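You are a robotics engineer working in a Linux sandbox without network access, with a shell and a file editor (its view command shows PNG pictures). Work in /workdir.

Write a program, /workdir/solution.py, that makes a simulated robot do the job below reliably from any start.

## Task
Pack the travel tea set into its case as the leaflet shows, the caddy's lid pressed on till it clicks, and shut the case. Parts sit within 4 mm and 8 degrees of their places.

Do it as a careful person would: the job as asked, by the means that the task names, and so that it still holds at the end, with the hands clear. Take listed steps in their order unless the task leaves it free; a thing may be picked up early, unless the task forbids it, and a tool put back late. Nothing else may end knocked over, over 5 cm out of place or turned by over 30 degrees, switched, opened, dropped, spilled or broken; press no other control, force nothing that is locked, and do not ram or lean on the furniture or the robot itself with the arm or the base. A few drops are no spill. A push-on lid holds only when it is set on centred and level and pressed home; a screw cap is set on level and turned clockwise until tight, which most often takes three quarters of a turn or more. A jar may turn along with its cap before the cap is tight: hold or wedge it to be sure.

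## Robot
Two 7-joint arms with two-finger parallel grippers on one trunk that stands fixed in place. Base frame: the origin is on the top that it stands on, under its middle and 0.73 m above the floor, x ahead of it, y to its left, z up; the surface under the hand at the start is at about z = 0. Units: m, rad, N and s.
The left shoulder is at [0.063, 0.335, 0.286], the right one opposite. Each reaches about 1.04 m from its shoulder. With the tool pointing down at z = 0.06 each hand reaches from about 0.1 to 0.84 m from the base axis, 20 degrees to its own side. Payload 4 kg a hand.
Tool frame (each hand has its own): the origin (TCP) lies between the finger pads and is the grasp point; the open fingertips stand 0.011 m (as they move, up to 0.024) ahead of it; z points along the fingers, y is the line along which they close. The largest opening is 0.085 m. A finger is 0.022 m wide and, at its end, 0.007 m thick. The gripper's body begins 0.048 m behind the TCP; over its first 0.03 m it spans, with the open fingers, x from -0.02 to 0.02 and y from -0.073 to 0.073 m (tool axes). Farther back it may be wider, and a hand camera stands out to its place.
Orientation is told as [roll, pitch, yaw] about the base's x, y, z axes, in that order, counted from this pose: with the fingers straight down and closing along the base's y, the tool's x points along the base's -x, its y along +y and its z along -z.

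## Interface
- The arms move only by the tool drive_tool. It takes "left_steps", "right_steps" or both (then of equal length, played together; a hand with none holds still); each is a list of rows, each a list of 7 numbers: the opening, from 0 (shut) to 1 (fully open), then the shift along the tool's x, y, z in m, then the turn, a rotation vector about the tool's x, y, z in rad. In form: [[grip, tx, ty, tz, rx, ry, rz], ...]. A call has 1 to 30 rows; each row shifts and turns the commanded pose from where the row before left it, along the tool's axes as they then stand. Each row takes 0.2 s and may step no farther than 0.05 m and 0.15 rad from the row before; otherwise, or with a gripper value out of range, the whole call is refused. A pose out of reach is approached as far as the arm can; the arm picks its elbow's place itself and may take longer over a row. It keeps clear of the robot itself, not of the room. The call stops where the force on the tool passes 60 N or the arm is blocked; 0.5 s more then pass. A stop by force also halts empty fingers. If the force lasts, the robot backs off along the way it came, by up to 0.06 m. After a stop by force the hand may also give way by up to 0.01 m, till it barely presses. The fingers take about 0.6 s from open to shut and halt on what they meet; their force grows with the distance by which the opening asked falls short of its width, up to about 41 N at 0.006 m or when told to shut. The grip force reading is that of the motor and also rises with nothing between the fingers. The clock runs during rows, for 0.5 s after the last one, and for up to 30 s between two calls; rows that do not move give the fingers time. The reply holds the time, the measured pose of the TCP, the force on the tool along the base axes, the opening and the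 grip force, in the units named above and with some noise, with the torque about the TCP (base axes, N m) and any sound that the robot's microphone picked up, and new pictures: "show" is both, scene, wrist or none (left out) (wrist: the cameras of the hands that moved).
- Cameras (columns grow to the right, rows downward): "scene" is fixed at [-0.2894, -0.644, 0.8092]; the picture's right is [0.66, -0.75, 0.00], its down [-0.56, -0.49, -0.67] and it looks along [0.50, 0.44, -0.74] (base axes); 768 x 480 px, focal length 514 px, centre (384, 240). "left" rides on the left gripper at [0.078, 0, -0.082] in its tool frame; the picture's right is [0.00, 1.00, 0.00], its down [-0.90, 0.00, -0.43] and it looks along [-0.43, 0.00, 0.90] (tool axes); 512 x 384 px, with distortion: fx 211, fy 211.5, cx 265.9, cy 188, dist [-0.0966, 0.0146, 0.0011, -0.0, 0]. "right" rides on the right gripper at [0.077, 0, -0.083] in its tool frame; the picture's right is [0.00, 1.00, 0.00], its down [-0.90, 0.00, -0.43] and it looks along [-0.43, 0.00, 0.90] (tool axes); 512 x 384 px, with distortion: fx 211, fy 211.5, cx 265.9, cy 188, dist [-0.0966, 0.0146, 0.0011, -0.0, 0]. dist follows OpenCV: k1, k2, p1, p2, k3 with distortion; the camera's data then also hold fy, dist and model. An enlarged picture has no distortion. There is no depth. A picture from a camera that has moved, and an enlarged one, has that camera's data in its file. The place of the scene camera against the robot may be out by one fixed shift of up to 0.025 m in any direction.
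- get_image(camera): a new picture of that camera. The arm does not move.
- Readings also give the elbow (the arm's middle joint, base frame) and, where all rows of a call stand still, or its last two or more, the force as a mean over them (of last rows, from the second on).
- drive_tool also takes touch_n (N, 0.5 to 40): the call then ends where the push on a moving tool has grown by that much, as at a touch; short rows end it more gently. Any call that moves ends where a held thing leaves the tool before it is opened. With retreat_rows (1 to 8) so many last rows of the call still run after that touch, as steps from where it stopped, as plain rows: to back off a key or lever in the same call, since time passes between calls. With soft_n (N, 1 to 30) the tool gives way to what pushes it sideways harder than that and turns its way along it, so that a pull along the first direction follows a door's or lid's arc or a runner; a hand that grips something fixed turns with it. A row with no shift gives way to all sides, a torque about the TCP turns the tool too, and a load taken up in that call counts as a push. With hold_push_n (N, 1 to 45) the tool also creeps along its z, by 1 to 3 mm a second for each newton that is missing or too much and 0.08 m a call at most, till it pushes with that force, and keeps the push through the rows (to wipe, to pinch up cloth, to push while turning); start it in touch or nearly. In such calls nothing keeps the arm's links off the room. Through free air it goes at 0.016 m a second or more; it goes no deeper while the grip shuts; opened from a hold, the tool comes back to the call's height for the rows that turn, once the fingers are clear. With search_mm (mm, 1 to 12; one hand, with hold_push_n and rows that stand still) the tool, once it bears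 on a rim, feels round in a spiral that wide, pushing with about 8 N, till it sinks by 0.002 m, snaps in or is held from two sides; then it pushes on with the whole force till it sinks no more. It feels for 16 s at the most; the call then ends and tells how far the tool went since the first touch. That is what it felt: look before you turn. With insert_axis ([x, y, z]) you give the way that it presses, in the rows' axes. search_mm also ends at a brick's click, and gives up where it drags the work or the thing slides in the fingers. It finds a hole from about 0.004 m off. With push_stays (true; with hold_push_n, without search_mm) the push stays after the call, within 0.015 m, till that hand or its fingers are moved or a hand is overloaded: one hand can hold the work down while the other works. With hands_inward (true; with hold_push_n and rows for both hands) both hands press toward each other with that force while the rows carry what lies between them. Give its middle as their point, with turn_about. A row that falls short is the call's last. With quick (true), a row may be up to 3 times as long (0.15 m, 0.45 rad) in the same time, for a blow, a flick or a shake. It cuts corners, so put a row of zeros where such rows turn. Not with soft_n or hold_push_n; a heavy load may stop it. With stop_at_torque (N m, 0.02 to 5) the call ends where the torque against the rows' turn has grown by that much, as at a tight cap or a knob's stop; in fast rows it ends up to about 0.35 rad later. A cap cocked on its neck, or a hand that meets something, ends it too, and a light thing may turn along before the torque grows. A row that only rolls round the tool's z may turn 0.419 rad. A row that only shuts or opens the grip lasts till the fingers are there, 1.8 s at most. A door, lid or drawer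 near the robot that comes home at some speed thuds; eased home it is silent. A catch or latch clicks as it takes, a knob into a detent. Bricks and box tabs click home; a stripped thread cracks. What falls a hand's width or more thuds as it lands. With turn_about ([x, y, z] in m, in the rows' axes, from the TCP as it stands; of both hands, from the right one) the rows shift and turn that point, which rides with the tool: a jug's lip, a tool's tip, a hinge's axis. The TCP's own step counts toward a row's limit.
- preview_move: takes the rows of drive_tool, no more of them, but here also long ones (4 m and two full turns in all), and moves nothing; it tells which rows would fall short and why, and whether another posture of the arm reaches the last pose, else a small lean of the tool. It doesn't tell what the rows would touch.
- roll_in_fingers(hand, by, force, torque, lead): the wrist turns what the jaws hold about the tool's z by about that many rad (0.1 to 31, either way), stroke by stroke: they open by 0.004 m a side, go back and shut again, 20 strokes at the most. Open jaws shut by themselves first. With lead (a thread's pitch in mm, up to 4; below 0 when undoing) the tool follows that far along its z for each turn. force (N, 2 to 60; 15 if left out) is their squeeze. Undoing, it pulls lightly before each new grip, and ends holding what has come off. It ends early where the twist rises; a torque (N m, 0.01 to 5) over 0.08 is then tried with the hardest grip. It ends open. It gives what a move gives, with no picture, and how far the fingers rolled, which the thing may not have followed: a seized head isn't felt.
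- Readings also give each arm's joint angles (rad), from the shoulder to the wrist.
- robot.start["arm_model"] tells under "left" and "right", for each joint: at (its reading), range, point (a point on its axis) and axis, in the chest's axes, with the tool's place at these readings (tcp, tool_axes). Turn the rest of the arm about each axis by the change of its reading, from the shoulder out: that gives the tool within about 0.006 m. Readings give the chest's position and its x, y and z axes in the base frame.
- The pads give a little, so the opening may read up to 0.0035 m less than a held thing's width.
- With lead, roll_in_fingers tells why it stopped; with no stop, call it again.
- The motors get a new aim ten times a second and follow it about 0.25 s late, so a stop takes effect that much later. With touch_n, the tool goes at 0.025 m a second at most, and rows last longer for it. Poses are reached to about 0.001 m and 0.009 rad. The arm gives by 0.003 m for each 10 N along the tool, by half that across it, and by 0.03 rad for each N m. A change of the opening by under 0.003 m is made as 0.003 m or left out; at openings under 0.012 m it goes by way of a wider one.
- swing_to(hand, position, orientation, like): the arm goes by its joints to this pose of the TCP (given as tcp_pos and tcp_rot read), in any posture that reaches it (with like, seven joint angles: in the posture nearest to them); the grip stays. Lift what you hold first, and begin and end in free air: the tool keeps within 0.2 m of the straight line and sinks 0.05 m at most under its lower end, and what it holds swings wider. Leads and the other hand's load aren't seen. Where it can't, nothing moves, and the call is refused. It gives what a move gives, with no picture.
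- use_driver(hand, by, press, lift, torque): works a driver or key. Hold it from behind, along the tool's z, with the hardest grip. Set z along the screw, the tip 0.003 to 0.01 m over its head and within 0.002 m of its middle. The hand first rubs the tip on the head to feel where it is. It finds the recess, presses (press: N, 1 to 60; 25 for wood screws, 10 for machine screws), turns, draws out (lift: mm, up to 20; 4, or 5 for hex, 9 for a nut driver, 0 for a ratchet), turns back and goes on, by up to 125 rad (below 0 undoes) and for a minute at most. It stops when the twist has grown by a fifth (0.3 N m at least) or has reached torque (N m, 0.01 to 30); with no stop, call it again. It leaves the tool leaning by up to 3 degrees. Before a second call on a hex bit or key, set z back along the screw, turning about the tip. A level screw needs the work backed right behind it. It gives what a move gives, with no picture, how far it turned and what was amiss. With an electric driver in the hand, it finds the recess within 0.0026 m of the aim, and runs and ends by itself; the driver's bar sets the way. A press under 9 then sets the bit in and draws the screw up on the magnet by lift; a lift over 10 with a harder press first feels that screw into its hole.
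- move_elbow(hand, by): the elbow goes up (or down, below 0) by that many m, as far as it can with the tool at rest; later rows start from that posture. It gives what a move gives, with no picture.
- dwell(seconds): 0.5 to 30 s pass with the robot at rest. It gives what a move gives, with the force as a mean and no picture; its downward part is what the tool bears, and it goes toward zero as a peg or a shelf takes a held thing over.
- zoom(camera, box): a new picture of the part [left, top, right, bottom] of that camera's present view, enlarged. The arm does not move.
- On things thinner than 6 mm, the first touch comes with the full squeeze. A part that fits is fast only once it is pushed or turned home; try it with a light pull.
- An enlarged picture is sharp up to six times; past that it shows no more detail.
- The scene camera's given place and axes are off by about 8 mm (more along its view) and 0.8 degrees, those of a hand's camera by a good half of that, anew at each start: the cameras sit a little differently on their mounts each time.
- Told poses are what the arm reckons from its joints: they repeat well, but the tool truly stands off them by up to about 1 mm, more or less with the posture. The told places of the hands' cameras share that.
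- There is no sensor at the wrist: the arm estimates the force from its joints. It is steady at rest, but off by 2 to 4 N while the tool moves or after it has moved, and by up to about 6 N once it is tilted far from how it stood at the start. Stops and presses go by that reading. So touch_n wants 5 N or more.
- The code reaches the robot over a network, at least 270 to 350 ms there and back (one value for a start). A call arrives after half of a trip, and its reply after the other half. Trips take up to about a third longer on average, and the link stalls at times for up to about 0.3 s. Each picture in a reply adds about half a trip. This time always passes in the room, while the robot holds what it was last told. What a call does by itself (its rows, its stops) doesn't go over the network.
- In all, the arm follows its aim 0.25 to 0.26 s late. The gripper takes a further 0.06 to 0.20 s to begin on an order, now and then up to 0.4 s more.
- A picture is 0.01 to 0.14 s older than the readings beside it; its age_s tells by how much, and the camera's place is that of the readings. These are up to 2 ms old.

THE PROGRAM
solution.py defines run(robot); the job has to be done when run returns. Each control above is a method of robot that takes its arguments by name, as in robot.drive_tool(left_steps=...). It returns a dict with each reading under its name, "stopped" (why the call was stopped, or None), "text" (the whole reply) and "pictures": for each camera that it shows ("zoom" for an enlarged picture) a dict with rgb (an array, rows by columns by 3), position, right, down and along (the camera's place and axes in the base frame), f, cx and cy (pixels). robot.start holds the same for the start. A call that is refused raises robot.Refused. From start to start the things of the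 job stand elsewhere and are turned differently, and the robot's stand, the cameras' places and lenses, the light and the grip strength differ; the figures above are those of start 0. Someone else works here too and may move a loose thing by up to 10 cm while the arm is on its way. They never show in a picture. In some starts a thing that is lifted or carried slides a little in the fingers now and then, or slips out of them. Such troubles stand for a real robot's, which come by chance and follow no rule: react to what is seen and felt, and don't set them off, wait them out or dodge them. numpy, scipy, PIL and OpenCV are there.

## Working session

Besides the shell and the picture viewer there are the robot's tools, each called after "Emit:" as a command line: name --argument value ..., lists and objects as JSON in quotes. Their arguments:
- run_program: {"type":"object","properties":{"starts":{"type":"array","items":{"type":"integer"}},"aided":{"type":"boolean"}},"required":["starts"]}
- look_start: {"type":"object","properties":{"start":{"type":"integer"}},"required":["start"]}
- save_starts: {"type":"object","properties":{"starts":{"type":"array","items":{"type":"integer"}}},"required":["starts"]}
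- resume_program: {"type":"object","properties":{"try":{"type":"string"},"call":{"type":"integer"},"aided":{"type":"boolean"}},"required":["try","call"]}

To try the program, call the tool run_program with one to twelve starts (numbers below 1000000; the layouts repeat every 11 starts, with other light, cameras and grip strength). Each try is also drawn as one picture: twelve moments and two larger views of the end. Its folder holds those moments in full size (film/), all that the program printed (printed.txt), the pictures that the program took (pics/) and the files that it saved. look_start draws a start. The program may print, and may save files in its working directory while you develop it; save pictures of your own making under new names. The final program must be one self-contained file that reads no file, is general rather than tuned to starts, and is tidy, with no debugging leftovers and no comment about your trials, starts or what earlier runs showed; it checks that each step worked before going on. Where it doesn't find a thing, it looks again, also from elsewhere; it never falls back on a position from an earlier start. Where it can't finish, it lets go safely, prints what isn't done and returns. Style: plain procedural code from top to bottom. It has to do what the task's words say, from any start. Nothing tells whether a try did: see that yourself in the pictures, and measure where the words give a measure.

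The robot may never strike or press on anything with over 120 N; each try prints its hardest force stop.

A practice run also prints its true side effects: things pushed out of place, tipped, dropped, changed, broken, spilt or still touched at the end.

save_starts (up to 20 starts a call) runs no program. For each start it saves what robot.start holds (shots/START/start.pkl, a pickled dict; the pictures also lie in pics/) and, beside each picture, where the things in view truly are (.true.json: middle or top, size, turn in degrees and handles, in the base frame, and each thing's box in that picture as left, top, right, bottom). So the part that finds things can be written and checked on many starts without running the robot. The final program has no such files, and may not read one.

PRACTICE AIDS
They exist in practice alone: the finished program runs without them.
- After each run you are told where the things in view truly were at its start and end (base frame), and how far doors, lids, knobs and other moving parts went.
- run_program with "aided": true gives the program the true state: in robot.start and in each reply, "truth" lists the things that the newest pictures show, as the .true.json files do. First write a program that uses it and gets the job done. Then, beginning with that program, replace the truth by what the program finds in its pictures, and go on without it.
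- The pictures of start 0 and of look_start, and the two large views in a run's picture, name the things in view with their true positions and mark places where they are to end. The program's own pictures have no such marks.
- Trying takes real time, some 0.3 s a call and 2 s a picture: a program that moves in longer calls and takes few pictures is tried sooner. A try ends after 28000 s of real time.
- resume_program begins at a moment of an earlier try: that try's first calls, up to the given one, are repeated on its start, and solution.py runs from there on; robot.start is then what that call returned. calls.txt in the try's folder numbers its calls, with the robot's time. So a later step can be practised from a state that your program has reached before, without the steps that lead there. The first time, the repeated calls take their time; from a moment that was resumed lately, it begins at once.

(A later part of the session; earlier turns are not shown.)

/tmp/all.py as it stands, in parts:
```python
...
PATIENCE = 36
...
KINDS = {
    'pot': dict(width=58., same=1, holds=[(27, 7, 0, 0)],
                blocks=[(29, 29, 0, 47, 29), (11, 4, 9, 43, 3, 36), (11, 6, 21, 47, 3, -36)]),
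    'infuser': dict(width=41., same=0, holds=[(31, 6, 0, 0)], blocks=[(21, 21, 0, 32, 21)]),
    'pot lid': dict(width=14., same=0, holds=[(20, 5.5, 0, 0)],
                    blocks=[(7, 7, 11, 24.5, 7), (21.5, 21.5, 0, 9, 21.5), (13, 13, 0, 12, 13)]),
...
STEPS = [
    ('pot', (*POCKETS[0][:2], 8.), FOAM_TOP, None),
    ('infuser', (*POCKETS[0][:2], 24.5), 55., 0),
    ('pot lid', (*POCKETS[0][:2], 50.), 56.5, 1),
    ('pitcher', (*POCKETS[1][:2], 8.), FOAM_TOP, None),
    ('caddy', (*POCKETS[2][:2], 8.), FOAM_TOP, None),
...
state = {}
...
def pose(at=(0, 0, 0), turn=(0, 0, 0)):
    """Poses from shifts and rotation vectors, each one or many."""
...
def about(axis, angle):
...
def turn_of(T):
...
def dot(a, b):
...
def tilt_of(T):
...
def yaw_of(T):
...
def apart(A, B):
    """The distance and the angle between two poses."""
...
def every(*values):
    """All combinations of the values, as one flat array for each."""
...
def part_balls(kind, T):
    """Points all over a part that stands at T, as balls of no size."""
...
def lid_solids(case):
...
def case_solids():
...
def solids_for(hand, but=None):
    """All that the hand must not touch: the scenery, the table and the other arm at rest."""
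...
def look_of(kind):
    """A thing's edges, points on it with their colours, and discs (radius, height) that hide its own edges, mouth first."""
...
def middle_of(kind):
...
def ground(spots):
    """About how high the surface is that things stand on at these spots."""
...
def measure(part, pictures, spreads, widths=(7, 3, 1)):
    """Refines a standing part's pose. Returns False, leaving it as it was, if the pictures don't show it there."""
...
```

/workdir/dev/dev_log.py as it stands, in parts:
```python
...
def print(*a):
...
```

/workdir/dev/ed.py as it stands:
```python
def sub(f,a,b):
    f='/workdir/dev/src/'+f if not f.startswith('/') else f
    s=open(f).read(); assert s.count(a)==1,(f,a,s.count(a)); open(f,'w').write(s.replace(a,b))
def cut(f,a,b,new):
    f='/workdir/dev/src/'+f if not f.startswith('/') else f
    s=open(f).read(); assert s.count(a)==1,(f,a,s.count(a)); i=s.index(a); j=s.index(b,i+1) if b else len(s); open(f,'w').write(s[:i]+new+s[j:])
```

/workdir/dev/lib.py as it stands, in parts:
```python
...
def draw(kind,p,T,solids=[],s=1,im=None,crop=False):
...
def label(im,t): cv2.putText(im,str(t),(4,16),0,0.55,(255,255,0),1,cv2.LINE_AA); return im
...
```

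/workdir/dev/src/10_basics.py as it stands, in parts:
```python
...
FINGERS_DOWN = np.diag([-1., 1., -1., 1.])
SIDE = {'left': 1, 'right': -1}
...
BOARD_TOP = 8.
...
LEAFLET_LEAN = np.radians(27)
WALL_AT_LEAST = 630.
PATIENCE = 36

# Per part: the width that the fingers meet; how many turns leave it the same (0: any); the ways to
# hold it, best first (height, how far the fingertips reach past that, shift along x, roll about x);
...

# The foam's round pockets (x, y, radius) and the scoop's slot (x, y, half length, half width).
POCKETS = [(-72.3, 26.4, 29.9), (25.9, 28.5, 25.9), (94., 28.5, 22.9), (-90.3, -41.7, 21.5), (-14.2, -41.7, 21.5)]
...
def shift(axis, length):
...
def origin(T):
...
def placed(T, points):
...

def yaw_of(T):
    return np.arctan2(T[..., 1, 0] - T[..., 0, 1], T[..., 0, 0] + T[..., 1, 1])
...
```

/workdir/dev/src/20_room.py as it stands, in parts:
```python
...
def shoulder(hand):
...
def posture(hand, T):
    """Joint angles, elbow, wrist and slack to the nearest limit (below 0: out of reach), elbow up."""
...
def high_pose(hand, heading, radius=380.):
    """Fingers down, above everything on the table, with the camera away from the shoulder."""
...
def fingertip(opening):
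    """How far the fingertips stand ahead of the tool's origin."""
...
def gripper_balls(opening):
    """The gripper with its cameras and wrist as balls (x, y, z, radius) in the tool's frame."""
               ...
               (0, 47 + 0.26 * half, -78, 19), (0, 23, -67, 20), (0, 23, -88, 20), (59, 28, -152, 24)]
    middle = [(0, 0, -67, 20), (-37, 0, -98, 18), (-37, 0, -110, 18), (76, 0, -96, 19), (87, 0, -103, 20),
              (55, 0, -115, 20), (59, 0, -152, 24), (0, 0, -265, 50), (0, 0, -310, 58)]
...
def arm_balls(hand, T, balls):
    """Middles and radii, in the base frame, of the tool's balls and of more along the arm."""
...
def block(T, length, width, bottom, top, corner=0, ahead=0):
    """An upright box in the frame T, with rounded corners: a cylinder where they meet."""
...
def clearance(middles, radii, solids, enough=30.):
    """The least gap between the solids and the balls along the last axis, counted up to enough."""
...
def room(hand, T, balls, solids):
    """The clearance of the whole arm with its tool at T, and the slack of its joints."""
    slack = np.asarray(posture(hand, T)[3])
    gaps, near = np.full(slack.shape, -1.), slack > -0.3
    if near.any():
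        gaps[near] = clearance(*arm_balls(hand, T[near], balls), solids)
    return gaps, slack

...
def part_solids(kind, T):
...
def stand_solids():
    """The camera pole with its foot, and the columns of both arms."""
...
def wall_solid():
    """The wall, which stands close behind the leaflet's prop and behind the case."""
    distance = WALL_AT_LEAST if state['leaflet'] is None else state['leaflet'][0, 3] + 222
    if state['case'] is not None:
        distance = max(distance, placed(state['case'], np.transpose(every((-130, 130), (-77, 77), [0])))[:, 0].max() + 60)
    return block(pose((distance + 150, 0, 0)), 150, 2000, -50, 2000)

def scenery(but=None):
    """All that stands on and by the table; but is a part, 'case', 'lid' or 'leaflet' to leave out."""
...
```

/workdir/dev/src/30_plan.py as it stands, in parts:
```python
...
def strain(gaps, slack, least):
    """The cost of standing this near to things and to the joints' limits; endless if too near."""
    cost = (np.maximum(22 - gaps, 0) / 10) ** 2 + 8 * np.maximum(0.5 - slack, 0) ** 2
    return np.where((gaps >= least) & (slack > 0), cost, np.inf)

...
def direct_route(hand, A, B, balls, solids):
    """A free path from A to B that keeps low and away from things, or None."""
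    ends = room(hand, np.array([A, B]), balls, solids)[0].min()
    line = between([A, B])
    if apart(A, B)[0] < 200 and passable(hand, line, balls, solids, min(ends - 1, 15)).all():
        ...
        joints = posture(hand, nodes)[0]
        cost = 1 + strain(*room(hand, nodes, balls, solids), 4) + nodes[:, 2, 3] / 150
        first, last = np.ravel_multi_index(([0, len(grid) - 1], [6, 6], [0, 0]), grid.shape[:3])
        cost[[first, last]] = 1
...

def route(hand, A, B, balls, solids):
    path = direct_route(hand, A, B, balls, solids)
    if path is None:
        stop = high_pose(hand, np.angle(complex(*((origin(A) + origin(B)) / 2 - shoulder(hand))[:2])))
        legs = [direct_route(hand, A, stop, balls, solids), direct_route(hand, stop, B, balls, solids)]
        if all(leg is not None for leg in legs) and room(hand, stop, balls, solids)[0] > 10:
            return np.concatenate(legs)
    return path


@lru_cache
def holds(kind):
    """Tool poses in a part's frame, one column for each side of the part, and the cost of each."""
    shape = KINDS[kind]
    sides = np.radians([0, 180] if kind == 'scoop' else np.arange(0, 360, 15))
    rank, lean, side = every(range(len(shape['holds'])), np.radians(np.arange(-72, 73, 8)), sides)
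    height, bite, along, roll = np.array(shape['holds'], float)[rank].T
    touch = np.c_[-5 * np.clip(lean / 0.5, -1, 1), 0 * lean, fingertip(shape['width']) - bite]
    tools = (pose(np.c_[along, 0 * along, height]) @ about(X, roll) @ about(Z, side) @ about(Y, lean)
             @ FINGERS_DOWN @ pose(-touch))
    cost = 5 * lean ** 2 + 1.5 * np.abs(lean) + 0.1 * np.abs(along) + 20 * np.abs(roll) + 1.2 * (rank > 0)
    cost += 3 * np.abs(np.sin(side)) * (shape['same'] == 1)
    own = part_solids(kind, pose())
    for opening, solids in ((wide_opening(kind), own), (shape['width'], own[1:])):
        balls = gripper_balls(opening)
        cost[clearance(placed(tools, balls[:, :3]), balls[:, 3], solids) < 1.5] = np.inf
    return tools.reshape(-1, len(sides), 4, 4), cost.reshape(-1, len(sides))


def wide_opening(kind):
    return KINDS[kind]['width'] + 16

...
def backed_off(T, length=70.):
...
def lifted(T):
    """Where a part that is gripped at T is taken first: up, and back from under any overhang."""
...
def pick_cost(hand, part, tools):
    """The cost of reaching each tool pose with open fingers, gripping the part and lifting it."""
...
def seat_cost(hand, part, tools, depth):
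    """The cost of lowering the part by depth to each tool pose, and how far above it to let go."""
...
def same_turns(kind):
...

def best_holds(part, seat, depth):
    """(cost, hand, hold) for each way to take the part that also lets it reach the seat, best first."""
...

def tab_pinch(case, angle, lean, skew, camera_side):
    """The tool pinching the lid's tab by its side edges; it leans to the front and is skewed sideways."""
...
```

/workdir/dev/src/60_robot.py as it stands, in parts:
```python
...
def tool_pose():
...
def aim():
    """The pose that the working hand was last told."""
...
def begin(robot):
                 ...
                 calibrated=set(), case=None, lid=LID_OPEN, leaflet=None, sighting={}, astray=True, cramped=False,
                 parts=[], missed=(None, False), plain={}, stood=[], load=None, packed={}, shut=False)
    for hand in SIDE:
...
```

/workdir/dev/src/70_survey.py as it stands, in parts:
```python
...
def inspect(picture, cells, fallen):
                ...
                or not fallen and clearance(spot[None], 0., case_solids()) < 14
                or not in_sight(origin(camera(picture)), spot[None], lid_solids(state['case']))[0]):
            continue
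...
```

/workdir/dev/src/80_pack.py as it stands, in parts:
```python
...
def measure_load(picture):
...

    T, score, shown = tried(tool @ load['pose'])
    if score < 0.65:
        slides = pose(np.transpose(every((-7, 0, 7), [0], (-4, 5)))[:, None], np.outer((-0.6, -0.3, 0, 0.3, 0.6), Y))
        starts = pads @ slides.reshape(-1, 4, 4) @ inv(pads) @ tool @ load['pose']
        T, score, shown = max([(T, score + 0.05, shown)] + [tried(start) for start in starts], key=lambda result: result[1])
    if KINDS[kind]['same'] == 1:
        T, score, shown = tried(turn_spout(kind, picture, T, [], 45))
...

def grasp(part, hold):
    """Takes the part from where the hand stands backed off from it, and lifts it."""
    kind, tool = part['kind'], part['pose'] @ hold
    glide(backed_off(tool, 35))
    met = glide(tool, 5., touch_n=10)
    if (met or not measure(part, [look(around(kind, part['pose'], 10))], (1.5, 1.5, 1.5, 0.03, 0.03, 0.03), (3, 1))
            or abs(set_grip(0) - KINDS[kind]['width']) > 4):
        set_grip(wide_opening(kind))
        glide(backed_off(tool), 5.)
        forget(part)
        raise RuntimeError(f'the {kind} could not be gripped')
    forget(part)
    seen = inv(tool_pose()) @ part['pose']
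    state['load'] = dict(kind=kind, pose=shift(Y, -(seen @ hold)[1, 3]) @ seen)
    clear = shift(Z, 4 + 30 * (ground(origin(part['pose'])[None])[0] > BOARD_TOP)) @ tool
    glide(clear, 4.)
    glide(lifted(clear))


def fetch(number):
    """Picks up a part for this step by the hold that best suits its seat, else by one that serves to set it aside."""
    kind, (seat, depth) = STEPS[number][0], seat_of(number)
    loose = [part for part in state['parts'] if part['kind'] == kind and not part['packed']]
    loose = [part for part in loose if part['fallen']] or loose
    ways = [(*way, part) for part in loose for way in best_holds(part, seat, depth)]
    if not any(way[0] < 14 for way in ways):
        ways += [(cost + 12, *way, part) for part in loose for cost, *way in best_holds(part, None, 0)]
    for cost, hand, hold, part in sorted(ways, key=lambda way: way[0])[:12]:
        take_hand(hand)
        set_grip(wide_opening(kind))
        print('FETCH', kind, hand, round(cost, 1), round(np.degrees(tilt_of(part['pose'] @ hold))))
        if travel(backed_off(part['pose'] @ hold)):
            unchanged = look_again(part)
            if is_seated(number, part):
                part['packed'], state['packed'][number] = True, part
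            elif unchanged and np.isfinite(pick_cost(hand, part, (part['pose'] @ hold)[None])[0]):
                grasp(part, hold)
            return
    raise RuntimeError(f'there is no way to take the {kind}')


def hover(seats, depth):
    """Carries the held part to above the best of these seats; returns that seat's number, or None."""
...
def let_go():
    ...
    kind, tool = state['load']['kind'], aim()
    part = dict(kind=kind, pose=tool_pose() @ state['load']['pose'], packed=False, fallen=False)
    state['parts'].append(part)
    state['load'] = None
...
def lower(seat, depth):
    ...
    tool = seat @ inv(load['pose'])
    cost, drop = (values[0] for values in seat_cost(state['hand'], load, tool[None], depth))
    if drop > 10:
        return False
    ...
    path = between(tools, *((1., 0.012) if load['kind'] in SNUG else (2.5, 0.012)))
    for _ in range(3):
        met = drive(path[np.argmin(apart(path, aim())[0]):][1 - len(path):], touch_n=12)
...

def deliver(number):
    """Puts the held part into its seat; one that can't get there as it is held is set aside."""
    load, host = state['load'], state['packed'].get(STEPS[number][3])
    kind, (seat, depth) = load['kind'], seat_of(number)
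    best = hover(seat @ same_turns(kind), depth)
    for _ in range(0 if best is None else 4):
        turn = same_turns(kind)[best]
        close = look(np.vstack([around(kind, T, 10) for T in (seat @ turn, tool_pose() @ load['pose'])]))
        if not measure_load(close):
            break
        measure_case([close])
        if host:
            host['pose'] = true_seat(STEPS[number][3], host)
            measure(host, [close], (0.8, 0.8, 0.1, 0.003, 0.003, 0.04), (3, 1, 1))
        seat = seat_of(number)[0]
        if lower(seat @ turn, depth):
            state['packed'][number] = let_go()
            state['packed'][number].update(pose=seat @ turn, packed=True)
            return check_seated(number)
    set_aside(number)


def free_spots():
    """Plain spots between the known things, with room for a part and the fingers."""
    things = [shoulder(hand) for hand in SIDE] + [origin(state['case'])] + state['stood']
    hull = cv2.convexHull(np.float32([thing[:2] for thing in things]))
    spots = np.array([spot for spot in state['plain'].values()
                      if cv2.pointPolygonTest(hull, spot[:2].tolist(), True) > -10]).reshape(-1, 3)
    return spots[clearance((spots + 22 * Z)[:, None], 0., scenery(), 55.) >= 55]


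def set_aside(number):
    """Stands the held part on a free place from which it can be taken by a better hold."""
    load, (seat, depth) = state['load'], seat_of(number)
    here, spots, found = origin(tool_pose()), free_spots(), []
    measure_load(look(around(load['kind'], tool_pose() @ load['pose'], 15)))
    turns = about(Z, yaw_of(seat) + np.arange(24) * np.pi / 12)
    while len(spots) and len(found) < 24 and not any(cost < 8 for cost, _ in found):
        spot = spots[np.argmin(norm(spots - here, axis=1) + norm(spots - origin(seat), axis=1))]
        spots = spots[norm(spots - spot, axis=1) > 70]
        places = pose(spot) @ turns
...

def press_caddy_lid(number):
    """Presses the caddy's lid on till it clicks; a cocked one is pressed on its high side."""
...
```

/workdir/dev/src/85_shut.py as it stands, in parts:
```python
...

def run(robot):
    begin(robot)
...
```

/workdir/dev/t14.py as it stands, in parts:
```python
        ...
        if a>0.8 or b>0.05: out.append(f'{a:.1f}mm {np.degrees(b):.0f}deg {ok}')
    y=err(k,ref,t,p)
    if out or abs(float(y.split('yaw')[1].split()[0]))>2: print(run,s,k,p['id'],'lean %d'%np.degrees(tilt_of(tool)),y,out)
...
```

```bash
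cd /workdir/dev; python - <<'E'
from ed import *
cut('80_pack.py',"    T, score, shown = tried(tool @ load['pose'])","    if KINDS[kind]['same'] == 1:",'''    T, score, shown = tried(tool @ load['pose'])
    slides = pose(np.transpose(every((-7, 0, 7), [0], (-4, 5)))[:, None], np.outer((-0.6, -0.3, 0, 0.3, 0.6), Y))
    starts = pads @ slides.reshape(-1, 4, 4) @ inv(pads) @ tool @ load['pose']
    T, score, shown = max([(T, score + 0.04, shown)] + [tried(start) for start in starts], key=lambda result: result[1])
''')
s=open('t14.py').read()
s=s.replace("y=err(k,ref,t,p)","y=err(k,ref,t,p);a,b=apart(nearest_turn(k,ref,n['T'])@middle_of(k),n['T']@middle_of(k));out+=[f'REFCHANGE {a:.1f} {np.degrees(b):.0f} was '+err(k,n['T'],t,p)]*int(a>0.5 or b>0.03)").replace("range(3)","range(2)")
open('t14.py','w').write(s)
E
(python t14.py "pot,pitcher,infuser,pot lid,caddy" > /tmp/a.txt &  python t14.py "caddy lid,cup,scoop" >/tmp/b.txt; wait); cat /tmp/a.txt /tmp/b.txt
```

```text
019 11 pitcher 69 lean 7 [-0.   0.3 -0. ] yaw   2.6 tilt  0.6/1 ['0.1mm 21deg True', 'REFCHANGE 0.1 4 was [-0.1  0.2 -0. ] yaw  -1.5 tilt  0.4/1']
019 12 pitcher 55 lean 39 [ 0.  -0.1  0. ] yaw  -0.9 tilt  0.0/0 ['0.0mm 6deg True', '0.1mm 14deg True', 'REFCHANGE 0.0 2 was [ 0.  -0.1  0. ] yaw   1.1 tilt  0.0/0']
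019 12 pitcher 56 lean 39 [-0.8 -0.4  0.5] yaw   1.0 tilt  0.1/0 ['0.0mm 6deg True', '0.0mm 4deg True']
020 11 pitcher 74 lean 7 [-0.9 -0.2 -0.4] yaw   0.6 tilt  0.1/0 ['0.1mm 20deg True']
020 16 pot 44 lean 7 [-1.9  0.8  0.7] yaw  -0.1 tilt  0.9/1 ['REFCHANGE 0.1 15 was [-1.9  0.8  0.6] yaw  15.0 tilt  0.9/1']
020 16 pot 46 lean 8 [-1.4  1.3  0.5] yaw   0.3 tilt 12.1/12 ['REFCHANGE 0.1 14 was [-1.4  1.3  0.5] yaw  14.7 tilt 12.0/12']
020 16 pot 48 lean 4 [-2.   0.6  0.2] yaw   0.1 tilt 12.6/13 ['REFCHANGE 0.1 10 was [-2.   0.7  0.3] yaw   9.6 tilt 12.5/13']
020 16 pot 50 lean 15 [-1.7  0.7  0.5] yaw  -0.4 tilt  1.2/1 ['REFCHANGE 0.1 8 was [-1.7  0.7  0.4] yaw   7.8 tilt  1.3/1']
020 17 pitcher 53 lean 39 [ 0.5  1.5 -0.1] yaw   1.2 tilt  0.2/0 ['0.0mm 7deg True', '0.1mm 7deg True', 'REFCHANGE 0.0 2 was [ 0.5  1.5 -0.1] yaw  -0.7 tilt  0.2/0']
pot 40 [[0.0, 0.02], [0.0, 0.08]] bad 0
infuser 38 [[0.03, 0.06], [0.03, 0.1]] bad 0
pot lid 24 [[0.08, 0.22], [0.28, 0.42]] bad 0
pitcher 36 [[0.0, 0.06], [0.04, 7.16]] bad 8
caddy 26 [[0.02, 0.06], [0.01, 0.03]] bad 0
155.70711255073547
020 14 scoop 105 lean 39 [1.1 0.2 0.9] yaw   0.2 tilt  0.8/1 ['3.1mm 1deg True']
020 19 scoop 106 lean 0 [-1.4  0.3  1.2] yaw  -0.1 tilt  1.2/0 ['1.0mm 2deg True']
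caddy lid 24 [[0.09, 0.18], [0.12, 0.31]] bad 0
cup 90 [[0.03, 0.08], [0.02, 0.06]] bad 0
scoop 50 [[0.07, 0.42], [0.17, 0.75]] bad 2
128.8027696609497
```

```bash
cd /workdir/dev; cat > t13.py <<'E'
from t7 import *
ims=[]
for run,s,n,p,t in loads_of(['pitcher']):
    if (run,s,p['id']) not in [('019','11',69),('020','11',74),('019','12',56),('020','17',53),('020','14',68),('020','20',55)]: continue
    state.update(pickle.loads(n['state']));T=n['T']@about(Z,np.radians(t['yaw'])-yaw_of(n['T']))
    im=draw('pitcher',p,T,[],1.5,crop=480);ims.append(label(im,f'{run} {s}'))
sheet(ims,'a',3)
E
python t13.py
```

```text
(no output)
```

View /workdir/pics/a.png

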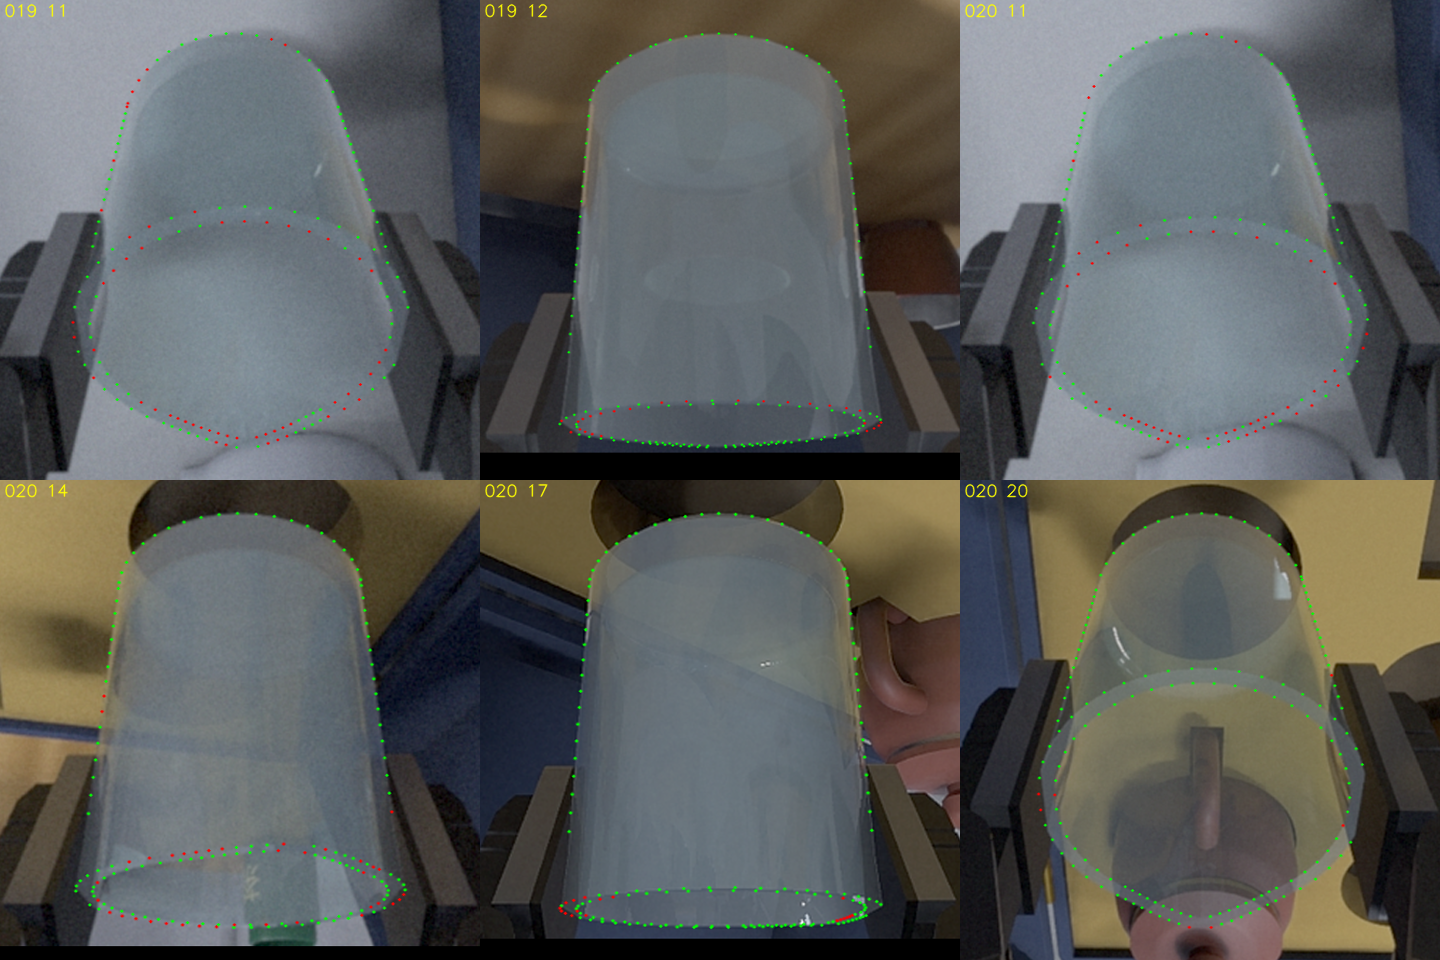

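```bash
cd /workdir/dev; cp -r src src_020; python tplan.py > /tmp/plan_before.txt 2>&1 &
sleep 3; python - <<'E'
from ed import *
# ---- basics
cut('10_basics.py',"# Per part:","# The foam's round",'''# Per part: the width that the fingers meet; how many turns leave it the same (0: any); the tilts in
# degrees at which it can be left; the ways to hold it, best first (height, how far the fingertips
# reach past that, shift along x, roll about x); the blocks that hold it, the gripped one first (half
# length, half width, bottom, top, corner radius, shift along x).
KINDS = {
    'pot': dict(width=58., same=1, rests=(0, 90, 180), holds=[(27, 7, 0, 0)],
                blocks=[(29, 29, 0, 47, 29), (11, 4, 9, 43, 3, 36), (11, 6, 21, 47, 3, -36)]),
    'infuser': dict(width=41., same=0, rests=(0, 83, 180), holds=[(31, 6, 0, 0), (12, 6, 0, 0)],
                    blocks=[(21, 21, 0, 32, 21)]),
    'pot lid': dict(width=14., same=0, rests=(0, 45), holds=[(20, 5.5, 0, 0)],
                    blocks=[(7, 7, 11, 24.5, 7), (21.5, 21.5, 0, 9, 21.5), (13, 13, 0, 12, 13)]),
    'pitcher': dict(width=50., same=1, rests=(0, 90, 180), holds=[(48, 12, 0, 0), (34, 9, 0, 0)],
                    blocks=[(25, 25, 0, 62, 25), (5, 3, 50, 62, 3, -25)]),
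    'caddy': dict(width=44., same=0, rests=(0, 90, 180), holds=[(38, 11, 0, 0), (24, 9, 0, 0)],
                  blocks=[(22, 22, 0, 44, 22), (19.3, 19.3, 0, 56, 19.3)]),
    'caddy lid': dict(width=44.4, same=0, rests=(0, 90, 180), holds=[(12, 8, 0, 0), (14, 6, 0, 0), (3, 4, 0, 0)],
                      blocks=[(22.2, 22.2, 0, 16, 22.2)]),
    'cup': dict(width=50., same=0, rests=(0, 73, 180), holds=[(31, 9, 0, 0), (31, 6, 0, 0), (12, 6, 0, 0)],
                blocks=[(25, 25, 0, 32, 25)]),
    'scoop': dict(width=26., same=2, rests=(0, 180), blocks=[(46, 13, 0, 15, 0)],
                  holds=[(13, 5, along, roll) for roll in (0, -0.2, 0.2) for along in (0, -25, 25)]),
}

''')
sub('10_basics.py',"PATIENCE = 36","PATIENCE = 48")
sub('10_basics.py','''def yaw_of(T):''','''def upset_of(T):
    """How far the z axis is turned from straight up."""
    return np.arccos(np.clip(T[..., 2, 2], -1, 1))


def yaw_of(T):''')
# ---- room
sub('20_room.py',"(76, 0, -96, 19), (87, 0, -103, 20),","(76, 0, -96, 22), (87, 0, -103, 23),")
sub('20_room.py',"""    gaps, near = np.full(slack.shape, -1.), slack > -0.3
    if near.any():
        gaps[near] = clearance(*arm_balls(hand, T[near], balls), solids)
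""","""    gaps, near = np.full(slack.shape, -1.), (slack > -0.6) & (T[..., 2, 2] < -0.1)
    if near.any():
        middles, radii = arm_balls(hand, T[near], balls)
        over_boards = (middles[..., 2] - radii)[..., radii > 10].min(-1) - BOARD_TOP
        gaps[near] = np.minimum(clearance(middles, radii, solids), over_boards)
""")
cut('20_room.py',"def scenery(","    if state['case'] is not None:\n        solids += ([]",'''def leaflet_solids():
    """The leaflet and the prop behind it."""
    if state['leaflet'] is None:
        return []
    return [block(state['leaflet'] @ about(X, -LEAFLET_LEAN) @ shift(Y, 30), 212, 32, 0, 300),
            block(state['leaflet'] @ shift(Y, 155), 212, 40, 0, 200)]


def scenery(but=None):
    """All that stands on and by the table; but is a part, 'case' or 'lid' to leave out."""
    solids = stand_solids() + [wall_solid()] + leaflet_solids()
''')
# ---- plan
sub('30_plan.py',"""    ends = room(hand, np.array([A, B]), balls, solids)[0].min()
""","""    ends, cramp = np.min(room(hand, np.array([A, B]), balls, solids), axis=1)
""")
sub('30_plan.py',"""        cost = 1 + strain(*room(hand, nodes, balls, solids), 4) + nodes[:, 2, 3] / 150
""","""        gaps, slack = room(hand, nodes, balls, solids)
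        cost = 1 + strain(gaps, slack - min(cramp - 0.03, 0), 4) + nodes[:, 2, 3] / 150
""")
cut('30_plan.py',"def route(","def wide_opening(",'''def route(hand, A, B, balls, solids):
    """A free path from A to B, if need be by way of a pose in free air, or None."""
    path = direct_route(hand, A, B, balls, solids)
    headings = [np.angle(complex(*(spot - shoulder(hand))[:2])) for spot in (origin(A + B) / 2, origin(A), origin(B))]
    for stop in [high_pose(hand, heading) for heading in headings] + [backed_off(A), backed_off(B)]:
        if path is None and room(hand, stop, balls, solids)[0] > 10:
            legs = [direct_route(hand, A, stop, balls, solids), direct_route(hand, stop, B, balls, solids)]
            path = np.concatenate(legs) if all(leg is not None for leg in legs) else None
    return path


@lru_cache
def holds(kind):
    """Tool poses in a part's frame, one column for each side of the part, and the cost of each."""
    shape = KINDS[kind]
    sides = np.radians([0, 180] if kind == 'scoop' else np.arange(0, 360, 15))
    rank, lean, side = every(range(len(shape['holds'])), np.radians(np.arange(-176, 177, 8)), sides)
    height, bite, along, roll = np.array(shape['holds'], float)[rank].T
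    touch = np.c_[-5 * np.clip(1.15 * np.sin(2 * lean), -1, 1), 0 * lean, fingertip(shape['width']) - bite]
    tools = (pose(np.c_[along, 0 * along, height]) @ about(X, roll) @ about(Z, side) @ about(Y, lean)
             @ FINGERS_DOWN @ pose(-touch))
    cost = 0.1 * np.abs(along) + 20 * np.abs(roll) + 1.2 * (rank > 0) + 3 * np.abs(np.sin(side)) * (shape['same'] == 1)
    cost[(height < shape['holds'][0][0] / 2) & (np.abs(lean) < 1.2)] = np.inf
    own = part_solids(kind, pose())
    for opening, solids in ((wide_opening(kind), own), (shape['width'], own[1:])):
        balls = gripper_balls(opening)
        cost[clearance(placed(tools, balls[:, :3]), balls[:, 3], solids) < 1.5] = np.inf
    return tools.reshape(-1, len(sides), 4, 4), cost.reshape(-1, len(sides))


''')
cut('30_plan.py',"def best_holds(","def tab_pinch(",'''def where_finite(cost, measure, tools):
    """The measure of the tool poses whose cost is finite, else endless."""
    values, open_ = np.full(cost.shape, np.inf), np.isfinite(cost)
    if open_.any():
        values[open_] = measure(tools[open_])
    return values


def best_holds(part, seat, depth):
    """(cost, hand, hold) for each way to take the part that also lets it reach the seat, best first.
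    The hand should lean little both where it takes the part and where it has righted it."""
    tools, own_cost = holds(part['kind'])
    sides, found = tools.shape[1], []
    leans = np.array([upset_of(T @ tools @ FINGERS_DOWN) for T in (part['pose'], pose())])
    leans[1] = np.abs(leans[1] - np.pi / 2 * (upset_of(part['pose']) > 2.2))
    own_cost = np.where(leans[0] < 1.3, own_cost + (5 * leans ** 2 + 1.5 * leans).mean(0), np.inf)
    for hand in SIDE:
        total = own_cost + where_finite(own_cost, lambda T: pick_cost(hand, part, T), part['pose'] @ tools)
        if seat is not None:
            useful = total.min(1, keepdims=True) + np.where(leans[1] < 1.3, 0, np.inf)
            there = where_finite(useful, lambda T: seat_cost(hand, part, T, depth)[0], seat @ tools)
            spins = [posture(hand, T @ tools)[0][..., 6] for T in (part['pose'], seat)]
            total = total + np.min([np.roll(there, k, 1) + 0.2 * np.abs(np.roll(spins[1], k, 1) - spins[0])
                                    for k in range(0, sides, sides // len(same_turns(part['kind'])))], axis=0)
        total += 0.7 * (hand != state['hand'])
        found += [(total[index], hand, tools[index]) for index in zip(*np.nonzero(np.isfinite(total)))]
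    return sorted(found, key=lambda way: way[0])


''')
E
wait; python tplan.py > /tmp/plan_after.txt 2>&1; paste -d'|' <(cut -c1-75 /tmp/plan_before.txt | grep -v "   lid") <(cut -c1-75 /tmp/plan_after.txt| grep -v "   lid") | column -t -s'|'; diff <(grep "   lid" /tmp/plan_before.txt | cut -c1-70) <(grep "   lid" /tmp/plan_after.txt| cut -c1-70)
```

```text
bash: column: command not found
```

```bash
cd /workdir/dev; f(){ grep -v "   lid" $1 | sed 's/r1 .* r2//; s/drop//; s/ [0-9.]*s$//' | awk '/^[0-9]/{printf "\n%s:",$0;next}{printf "%s;",$0}' | tr -s ' '; }; f /tmp/plan_before.txt; echo; f /tmp/plan_after.txt
```

```text
0: pitcher NO DIRECT; pick only [(np.float64(0.5), 'right', 8)]; scoop right 9.7 lean 39 1.0 142 top 97 gap 6;
1: pitcher NO DIRECT; pick only [(np.float64(5.1), 'right', 40)]; cup right 6.5 lean 39 0.0 112 top 56 gap 8; cup right 8.4 lean 48 0.0 155 top 217 gap 15;
2: cup right 4.5 lean 39 0.0 140 top 162 gap 9;
3: scoop right 8.0 lean 39 1.0 136 top 69 gap 13;
4:
5:
6: pitcher right 10.5 lean 39 0.0 222 top 210 gap 15; cup right 5.2 lean 39 0.0 140 top 217 gap 12;
7:
8:
9:
10:

0: scoop right 10.2 lean 39 1.0 142 top 97 gap 6;
1: pitcher NO DIRECT; pick only [(np.float64(5.1), 'right', 40)]; cup right 6.5 lean 39 0.0 112 top 56 gap 8; cup right 8.4 lean 48 0.0 155 top 217 gap 15;
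2: cup right 4.5 lean 39 0.0 140 top 162 gap 9;
3: scoop right 8.8 lean 39 1.0 136 top 69 gap 13;
4:
5:
6: pitcher right 11.1 lean 39 0.0 222 top 210 gap 15; cup right 5.2 lean 39 0.0 140 top 217 gap 12;
7:
8:
9:
10:
```

```bash
cd /workdir/dev; python tplan.py 0 | cut -c1-110; python - <<'E'
import sys;sys.argv=['x']
exec(open('tplan.py').read().split("if __name__")[0])
np.set_printoptions(precision=2,suppress=True)
load_truth(json.load(open('layouts.json'))['0']['things'])
for n in range(3):
    p=[p for p in state['parts'] if p['kind']==STEPS[n][0]][0];p['pose']=state['case']@pose(STEPS[n][1])
p=[p for p in state['parts'] if p['kind']=='pitcher'][0];seat=state['case']@pose(STEPS[3][1])
for c,h,G in best_holds(p,seat,18)[:3]:
    print(round(c,1),h,origin(G),np.degrees(turn_of(G@FINGERS_DOWN)),room(h,seat@G,gripper_balls(58),solids_for(h,p)),room(h,p['pose']@G,gripper_balls(58),solids_for(h,p)),seat_cost(h,p,(seat@G)[None],18))
E
```

```text
0
   pot left 3.3 lean 0 drop 0.0 r1 206 r2 39 top 69 gap 16 0.3s
   infuser right 5.5 lean 0 drop 6.0 r1 258 r2 104 top 97 gap 16 0.4s
   pot lid right 1.0 lean 0 drop 0.0 r1 69 r2 76 top 97 gap 16 0.2s
   pitcher left 11.2 lean 15 drop 0.0 r1 352 r2 69 top 70 gap 5 0.4s
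   caddy right 6.2 lean 31 drop 0.0 r1 85 r2 108 top 126 gap 14 0.4s
   caddy lid right 3.9 lean 15 drop 0.0 r1 148 r2 92 top 104 gap 16 0.3s
   cup left 2.3 lean 8 drop 0.0 r1 183 r2 63 top 70 gap 13 1.2s
   cup left 2.8 lean 23 drop 0.0 r1 85 r2 105 top 70 gap 13 0.9s
   cup right 2.7 lean 15 drop 0.0 r1 94 r2 105 top 109 gap 16 0.6s
   cup right 2.8 lean 23 drop 0.0 r1 109 r2 106 top 109 gap 16 0.4s
   scoop right 10.2 lean 39 drop 1.0 r1 141 r2 142 top 97 gap 6 0.3s
   lid [(57, 'left', 8, 10, [-14, 9, -9, -14, 0]), (57, 'left', 8, 10, [-14, 9, -9, -14, 0])]
11.2 left [-0.29  0.29 46.46] [-18.82   7.8  133.92] (array(7.4), array(1.14)) (array(11.07), array(0.01)) (array([1.58]), array([0.]))
```

```bash
cd /workdir/dev; python - <<'E'
from ed import *
sub('30_plan.py',"+ 8 * np.maximum(0.5 - slack, 0) ** 2\n","+ 8 * np.maximum(0.5 - slack, 0) ** 2 + 40 * np.maximum(0.1 - slack, 0)\n")
sub('70_survey.py',"spot[None], lid_solids(state['case']))[0]):","spot[None], lid_solids(state['case']) + leaflet_solids())[0]):")
sub('60_robot.py',"packed={}, shut=False)","packed={}, shut=False, hitches=0)")
cut('80_pack.py',"def grasp(","def hover(",'''def grasp(part, hold):
    """Takes the part from where the hand stands backed off from it, and lifts it."""
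    kind, tool = part['kind'], part['pose'] @ hold
    width = KINDS[kind]['width']
    glide(backed_off(tool, 35))
    met = glide(tool, 5., touch_n=10)
    if (met or not measure(part, [look(around(kind, part['pose'], 10))], (1.5, 1.5, 1.5, 0.03, 0.03, 0.03), (3, 1))
            or not (0.65 * width if part['fallen'] else width - 4) < set_grip(0) < width + 4):
        set_grip(wide_opening(kind))
        glide(backed_off(tool), 5.)
        forget(part)
        raise RuntimeError(f'the {kind} could not be gripped')
    forget(part)
    seen, spot = inv(tool_pose()) @ part['pose'], origin(part['pose'])
    state['load'] = dict(kind=kind, pose=shift(Y, -(seen @ hold)[1, 3]) @ seen)
    in_case = ground(spot[None])[0] > BOARD_TOP
    if not in_case and upset_of(part['pose']) < 0.03:
        state['plain'][tuple(spot)] = spot
    clear = shift(Z, 4 + 30 * in_case) @ tool
    glide(clear, 4.)
    travel(lifted(clear))


def fetch(number):
    """Picks up a part for this step by the hold that best suits its seat, else by one that serves to set it aside.
    After hitches the choice is shuffled somewhat, so that what failed isn't simply done again."""
    kind, (seat, depth) = STEPS[number][0], seat_of(number)
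    loose = [part for part in state['parts'] if part['kind'] == kind and not part['packed']]
    loose = [part for part in loose if part['fallen']] or loose
    ways = [(*way, part) for part in loose for way in best_holds(part, seat, depth)]
    if not any(way[0] < 14 for way in ways):
        ways += [(cost + 12, *way, part) for part in loose for cost, *way in best_holds(part, None, 0)]
    dice = np.random.default_rng(state['hitches'])
    ways.sort(key=lambda way: way[0] + dice.uniform(0, 8) * max(state['hitches'] - 1, 0))
    for cost, hand, hold, part in ways[:12]:
        take_hand(hand)
        set_grip(wide_opening(kind))
        print('FETCH', kind, hand, round(cost, 1), round(np.degrees(tilt_of(part['pose'] @ hold))), round(np.degrees(upset_of(hold @ FINGERS_DOWN))))
        if travel(backed_off(part['pose'] @ hold)):
            unchanged = look_again(part)
            if is_seated(number, part):
                part['packed'], state['packed'][number] = True, part
            elif unchanged and np.isfinite(pick_cost(hand, part, (part['pose'] @ hold)[None])[0]):
                grasp(part, hold)
            return
    forget(loose[0])
    raise RuntimeError(f'there is no way to take the {kind}')


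''')
sub('80_pack.py',"""    part = dict(kind=kind, pose=tool_pose() @ state['load']['pose'], packed=False, fallen=False)
""","""    place = tool_pose() @ state['load']['pose']
    part = dict(kind=kind, pose=place, packed=False, fallen=upset_of(place) > 0.3)
""")
sub('80_pack.py',"    cost, drop = (values[0] for values in seat_cost(state['hand'], load, tool[None], depth))\n","    drop = seat_cost(state['hand'], load, tool[None], depth)[1][0]\n")
cut('80_pack.py',"def deliver(","def press_caddy_lid(",'''def deliver(number):
    """Puts the held part into its seat; one that can't get there as it is held is set aside."""
    load, host = state['load'], state['packed'].get(STEPS[number][3])
    kind, (seat, depth) = load['kind'], seat_of(number)
    for _ in range(4):
        best = hover(seat @ same_turns(kind), depth)
        if best is None:
            break
        turn = same_turns(kind)[best]
        close = look(np.vstack([around(kind, T, 12) for T in (seat @ turn, tool_pose() @ load['pose'])]))
        if not measure_load(close):
            break
        measure_case([close])
        if host:
            host['pose'] = true_seat(STEPS[number][3], host)
            measure(host, [close], (0.8, 0.8, 0.1, 0.003, 0.003, 0.04), (3, 1, 1))
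        seat = seat_of(number)[0]
        change = apart(aim() @ load['pose'], shift(Z, depth + 16) @ seat @ turn)
        if np.dot(change, (1 / 8, 1 / 0.12)) < 1 and lower(seat @ turn, depth):
            state['packed'][number] = let_go()
            state['packed'][number].update(pose=seat @ turn, packed=True)
            return check_seated(number)
    set_aside(number)


def free_spots(near):
    """Plain spots between the known things, well apart, the roomy ones near that point first."""
    things = [shoulder(hand) for hand in SIDE] + [origin(state['case'])] + state['stood']
    hull = cv2.convexHull(np.float32([thing[:2] for thing in things]))
    spots = np.array([spot for spot in state['plain'].values()
                      if cv2.pointPolygonTest(hull, spot[:2].tolist(), True) > -10]).reshape(-1, 3)
    gaps, chosen = clearance((spots + 22 * Z)[:, None], 0., scenery(), 60.), []
    for k in np.argsort(norm(spots - near, axis=1) - 15 * gaps):
        if gaps[k] > 30 and all(norm(spots[k] - other) > 70 for other in chosen):
            chosen.append(spots[k])
    return chosen


def resting_poses(tilt):
    """Poses over the origin at which the held part would rest at that tilt with the jaws level, by headings."""
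    kind, jaws = state['load']['kind'], state['load']['pose'][1]
    tilts, headings = every([tilt, -tilt] if 0 < tilt < np.pi else [tilt], np.arange(24) * np.pi / 12)
    turns = about(Z, headings) @ about(Y, tilts) @ about(Z, np.arctan2(jaws[0], jaws[1]))
    return shift(Z, -placed(turns, look_of(kind)[0][:, 0])[..., 2].min(-1, initial=0)) @ turns


def resting_places(tilt, seat, depth):
    """Free places for the held part at that tilt, first those from which it is best taken to the seat."""
    load, poses, found = state['load'], resting_poses(tilt), []
    groups = np.arange(len(poses)).reshape(-1, 4 if tilt or KINDS[load['kind']]['same'] else 24)
    for spot in free_spots(origin(tool_pose() + seat) / 2):
        places = pose(spot) @ poses
        costs = seat_cost(state['hand'], load, places @ inv(load['pose']), 8)[0]
        gaps = [clearance(part_balls(load['kind'], place)[:, :3], 0., scenery()) for place in places]
        costs += strain(np.array(gaps) - 5, 1, 3)
        for k in [group[np.argmin(costs[group])] for group in groups if np.isfinite(costs[group]).any()]:
            ways = best_holds(dict(load, pose=places[k]), seat, depth)
            found.append((costs[k] + (ways[0][0] if ways else 1000), places[k]))
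        if len(found) >= 24 or any(cost < 8 + 3 * tilt for cost, _ in found):
            break
    return sorted(found, key=lambda way: way[0])


def set_down(tool):
    """Lowers the hand to where the held part rests, or till it touches, and lets go."""
    glide(tool, 3., touch_n=7)
    let_go()


def set_aside(number):
    """Leaves the held part, as nearly upright as its hold allows, where it can be taken by a better hold."""
    load, (seat, depth) = state['load'], seat_of(number)
    measure_load(look(around(load['kind'], tool_pose() @ load['pose'], 15)))
    for tilt in np.radians(KINDS[load['kind']]['rests']):
        for cost, place in resting_places(tilt, seat, depth)[:5]:
            if hover(place[None], 8) is not None:
                print('ASIDE', round(cost, 1), origin(place), np.degrees(tilt), np.degrees(tilt_of(aim())))
                measure_load(look(around(load['kind'], tool_pose() @ load['pose'], 15)))
                place = nearest_turn(load['kind'], place, tool_pose() @ load['pose'])
                return set_down(place @ inv(load['pose']))
    raise RuntimeError(f"there is no free place for the {load['kind']}")


''')
cut('85_shut.py',"def run(",None,'''def withdraw():
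    """Puts down what is still held and takes the working arm out of the way."""
    if state['load']:
        try:
            set_aside(len(state['packed']))
        except Exception as hitch:
            print('HITCH #%d' % _calls[0], hitch)
    if state['load']:
        set_down(shift(Z, -aim()[2, 3]) @ aim())
    park()


def run(robot):
    begin(robot)
    work(robot)


def work(robot):
    done, patience = 0, PATIENCE
    while not state['shut'] and patience > 0:
        try:
            next_move()
            patience -= 1
        except Exception as hitch:
            print('HITCH #%d' % _calls[0], hitch if isinstance(hitch, RuntimeError) else __import__('traceback').format_exc())
            state['hitches'], patience = state['hitches'] + 1, patience - 4
        if len(state['packed']) > done:
            done, state['hitches'], patience = len(state['packed']), 0, PATIENCE
    try:
        withdraw()
    except Exception as hitch:
        print('The arm could not withdraw:', hitch)
    if not state['shut']:
        left = [STEPS[number][0] for number in range(len(STEPS)) if number not in state['packed']]
        print('Not done:', ', '.join([f'pack the {kind}' for kind in left] + ['shut the case']))
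''')
E
cat > tfall.py <<'E'
# offline: can a part that lies anywhere be taken?
from lib import *
import lib
L=json.load(open('layouts.json'));rng=np.random.default_rng(int(sys.argv[1]));R={}
for it in range(int(sys.argv[2])):
    k=rng.choice(list(L));load_truth(L[k]['things']);state['hitches']=0
    n=int(rng.choice([0,1,3,4,6,7,8,9]));kind=STEPS[n][0]
    for i in range(n):
        p=[p for p in state['parts'] if p['kind']==STEPS[i][0] and not p['packed']][0];p.update(pose=state['case']@pose(STEPS[i][1]),packed=True);state['packed'][i]=p
    p=[p for p in state['parts'] if p['kind']==kind and not p['packed']][0];seat,depth=seat_of(n);home=origin(p['pose'])
    tilt=rng.choice(KINDS[kind]['rests'],p=[.3,.55,.15])
    while True:
        s=home+(origin(seat)-home)*rng.uniform()+rng.normal(0,50,3);s[2]=0
        s[2]=26 if ground(s[None])[0]>8 else 0
        R0=about(Z,rng.uniform(0,7))@about(Y,np.radians(tilt))@about(Z,rng.uniform(0,7) if kind!='pot' else np.pi/2+rng.uniform(-.5,.5))
        T=pose(s)@shift(Z,-placed(R0,look_of(kind)[0][:,0])[:,2].min(initial=0))@R0
        pts=placed(T,look_of(kind)[0][::3,0])
        if clearance(pts,0.,scenery(p))>-0.1: break
    p['pose']=T;t0=time.time();w=best_holds(p,seat,depth);w2=best_holds(p,None,0)
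    r='direct' if w and w[0][0]<14 else 'relay' if w2 else 'NONE';R.setdefault((tilt>0)+(tilt>170)*1+0,[]).append(r)
    if r=='NONE':
        g={nm:round(float(clearance(pts,0.,so,99.))) for nm,so in dict(leaf=leaflet_solids(),lid=lid_solids(state['case']),case=case_solids(),stand=stand_solids(),parts=[x for q in state['parts'] if q is not p for x in part_solids(q['kind'],q['pose'])]).items()}
        print(k,n,kind,tilt,s.round(),{a:b for a,b in g.items() if b<40},'%.1fs'%(time.time()-t0))
for k,v in R.items(): print(k,{x:v.count(x) for x in set(v)})
E
(python tfall.py 1 120 > /tmp/a.txt & python tfall.py 2 120 > /tmp/b.txt; wait); cat /tmp/a.txt /tmp/b.txt
```

```text
9 9 cup 73 [ 254. -184.   26.] {'case': 0, 'parts': 9} 0.4s
9 3 pitcher 90 [ 432. -313.    0.] {'lid': 17, 'case': 24, 'parts': 3} 0.2s
1 8 cup 73 [ 180. -279.    0.] {'lid': 26, 'stand': 39} 0.4s
6 0 pot 90 [242. -53.   0.] {'case': 3} 0.1s
7 0 pot 90 [320.  72.   0.] {} 0.1s
0 8 cup 73 [ 224. -396.    0.] {'case': 2, 'parts': 3} 0.4s
7 8 cup 73 [ 256. -284.    0.] {'lid': 3, 'parts': 36} 0.4s
1 8 cup 73 [ 157. -344.    0.] {} 0.3s
9 3 pitcher 90 [ 337. -257.   26.] {'lid': 1, 'case': 0} 0.1s
10 7 cup 73 [ 165. -337.    0.] {'case': 12} 0.3s
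10 6 cup 73 [ 252. -218.   26.] {'case': 0, 'parts': 8} 0.3s
7 8 cup 73 [ 291. -311.    0.] {'lid': 20, 'parts': 19} 0.3s
8 3 pitcher 90 [ 293. -418.    0.] {'lid': 27, 'parts': 19} 0.2s
8 6 cup 73 [ 494. -310.   26.] {'case': 0, 'parts': 10} 0.3s
8 8 cup 73 [ 295. -436.    0.] {'lid': 34} 0.3s
1 9 cup 73 [ 174. -295.    0.] {'lid': 19} 0.4s
5 9 cup 73 [ 175. -346.    0.] {'lid': 27} 0.3s
1 9 cup 73 [ 245. -304.    0.] {'lid': 21} 0.4s
10 0 pot 90 [252. -79.   0.] {'lid': 35, 'case': 16} 0.1s
1 4 caddy 90 [ 153. -378.    0.] {'stand': 36, 'parts': 31} 0.2s
1 0 pot 90 [399.  -7.   0.] {'case': 25} 0.1s
5 0 pot 90 [ 295. -212.   26.] {'lid': 31, 'case': 0} 0.1s
2 {'relay': 22}
0 {'relay': 1, 'direct': 40}
1 {'NONE': 22, 'relay': 12, 'direct': 23}
2 9 cup 73 [ 320. -276.    0.] {'lid': 7} 0.4s
10 8 cup 73 [ 274. -331.   26.] {'case': 0, 'parts': 12} 0.4s
0 4 caddy 90 [ 306. -393.    0.] {'lid': 16, 'case': 7, 'parts': 15} 0.2s
6 0 pot 90 [316. -74.   0.] {'case': 38, 'parts': 22} 0.1s
10 4 caddy 90 [ 371. -387.    0.] {'lid': 13, 'case': 10, 'parts': 21} 0.2s
10 0 pot 90 [263.  -0.   0.] {'parts': 30} 0.1s
10 1 infuser 83 [433. -53.   0.] {'lid': 24, 'parts': 10} 0.2s
2 9 cup 73 [ 365. -258.    0.] {'lid': 1} 0.3s
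2 0 pot 90 [417.  -9.   0.] {'case': 7} 0.1s
0 0 pot 90 [174. -46.   0.] {'case': 11} 0.1s
2 9 cup 73 [ 305. -301.    0.] {'lid': 6} 0.3s
2 0 pot 90 [410.  53.   0.] {} 0.1s
1 9 cup 73 [ 281. -264.    0.] {'lid': 3} 0.3s
3 0 pot 90 [243. -55.   0.] {'case': 1, 'parts': 12} 0.1s
0 {'direct': 42, 'relay': 1}
1 {'NONE': 14, 'direct': 22, 'relay': 29}
2 {'relay': 12}
```

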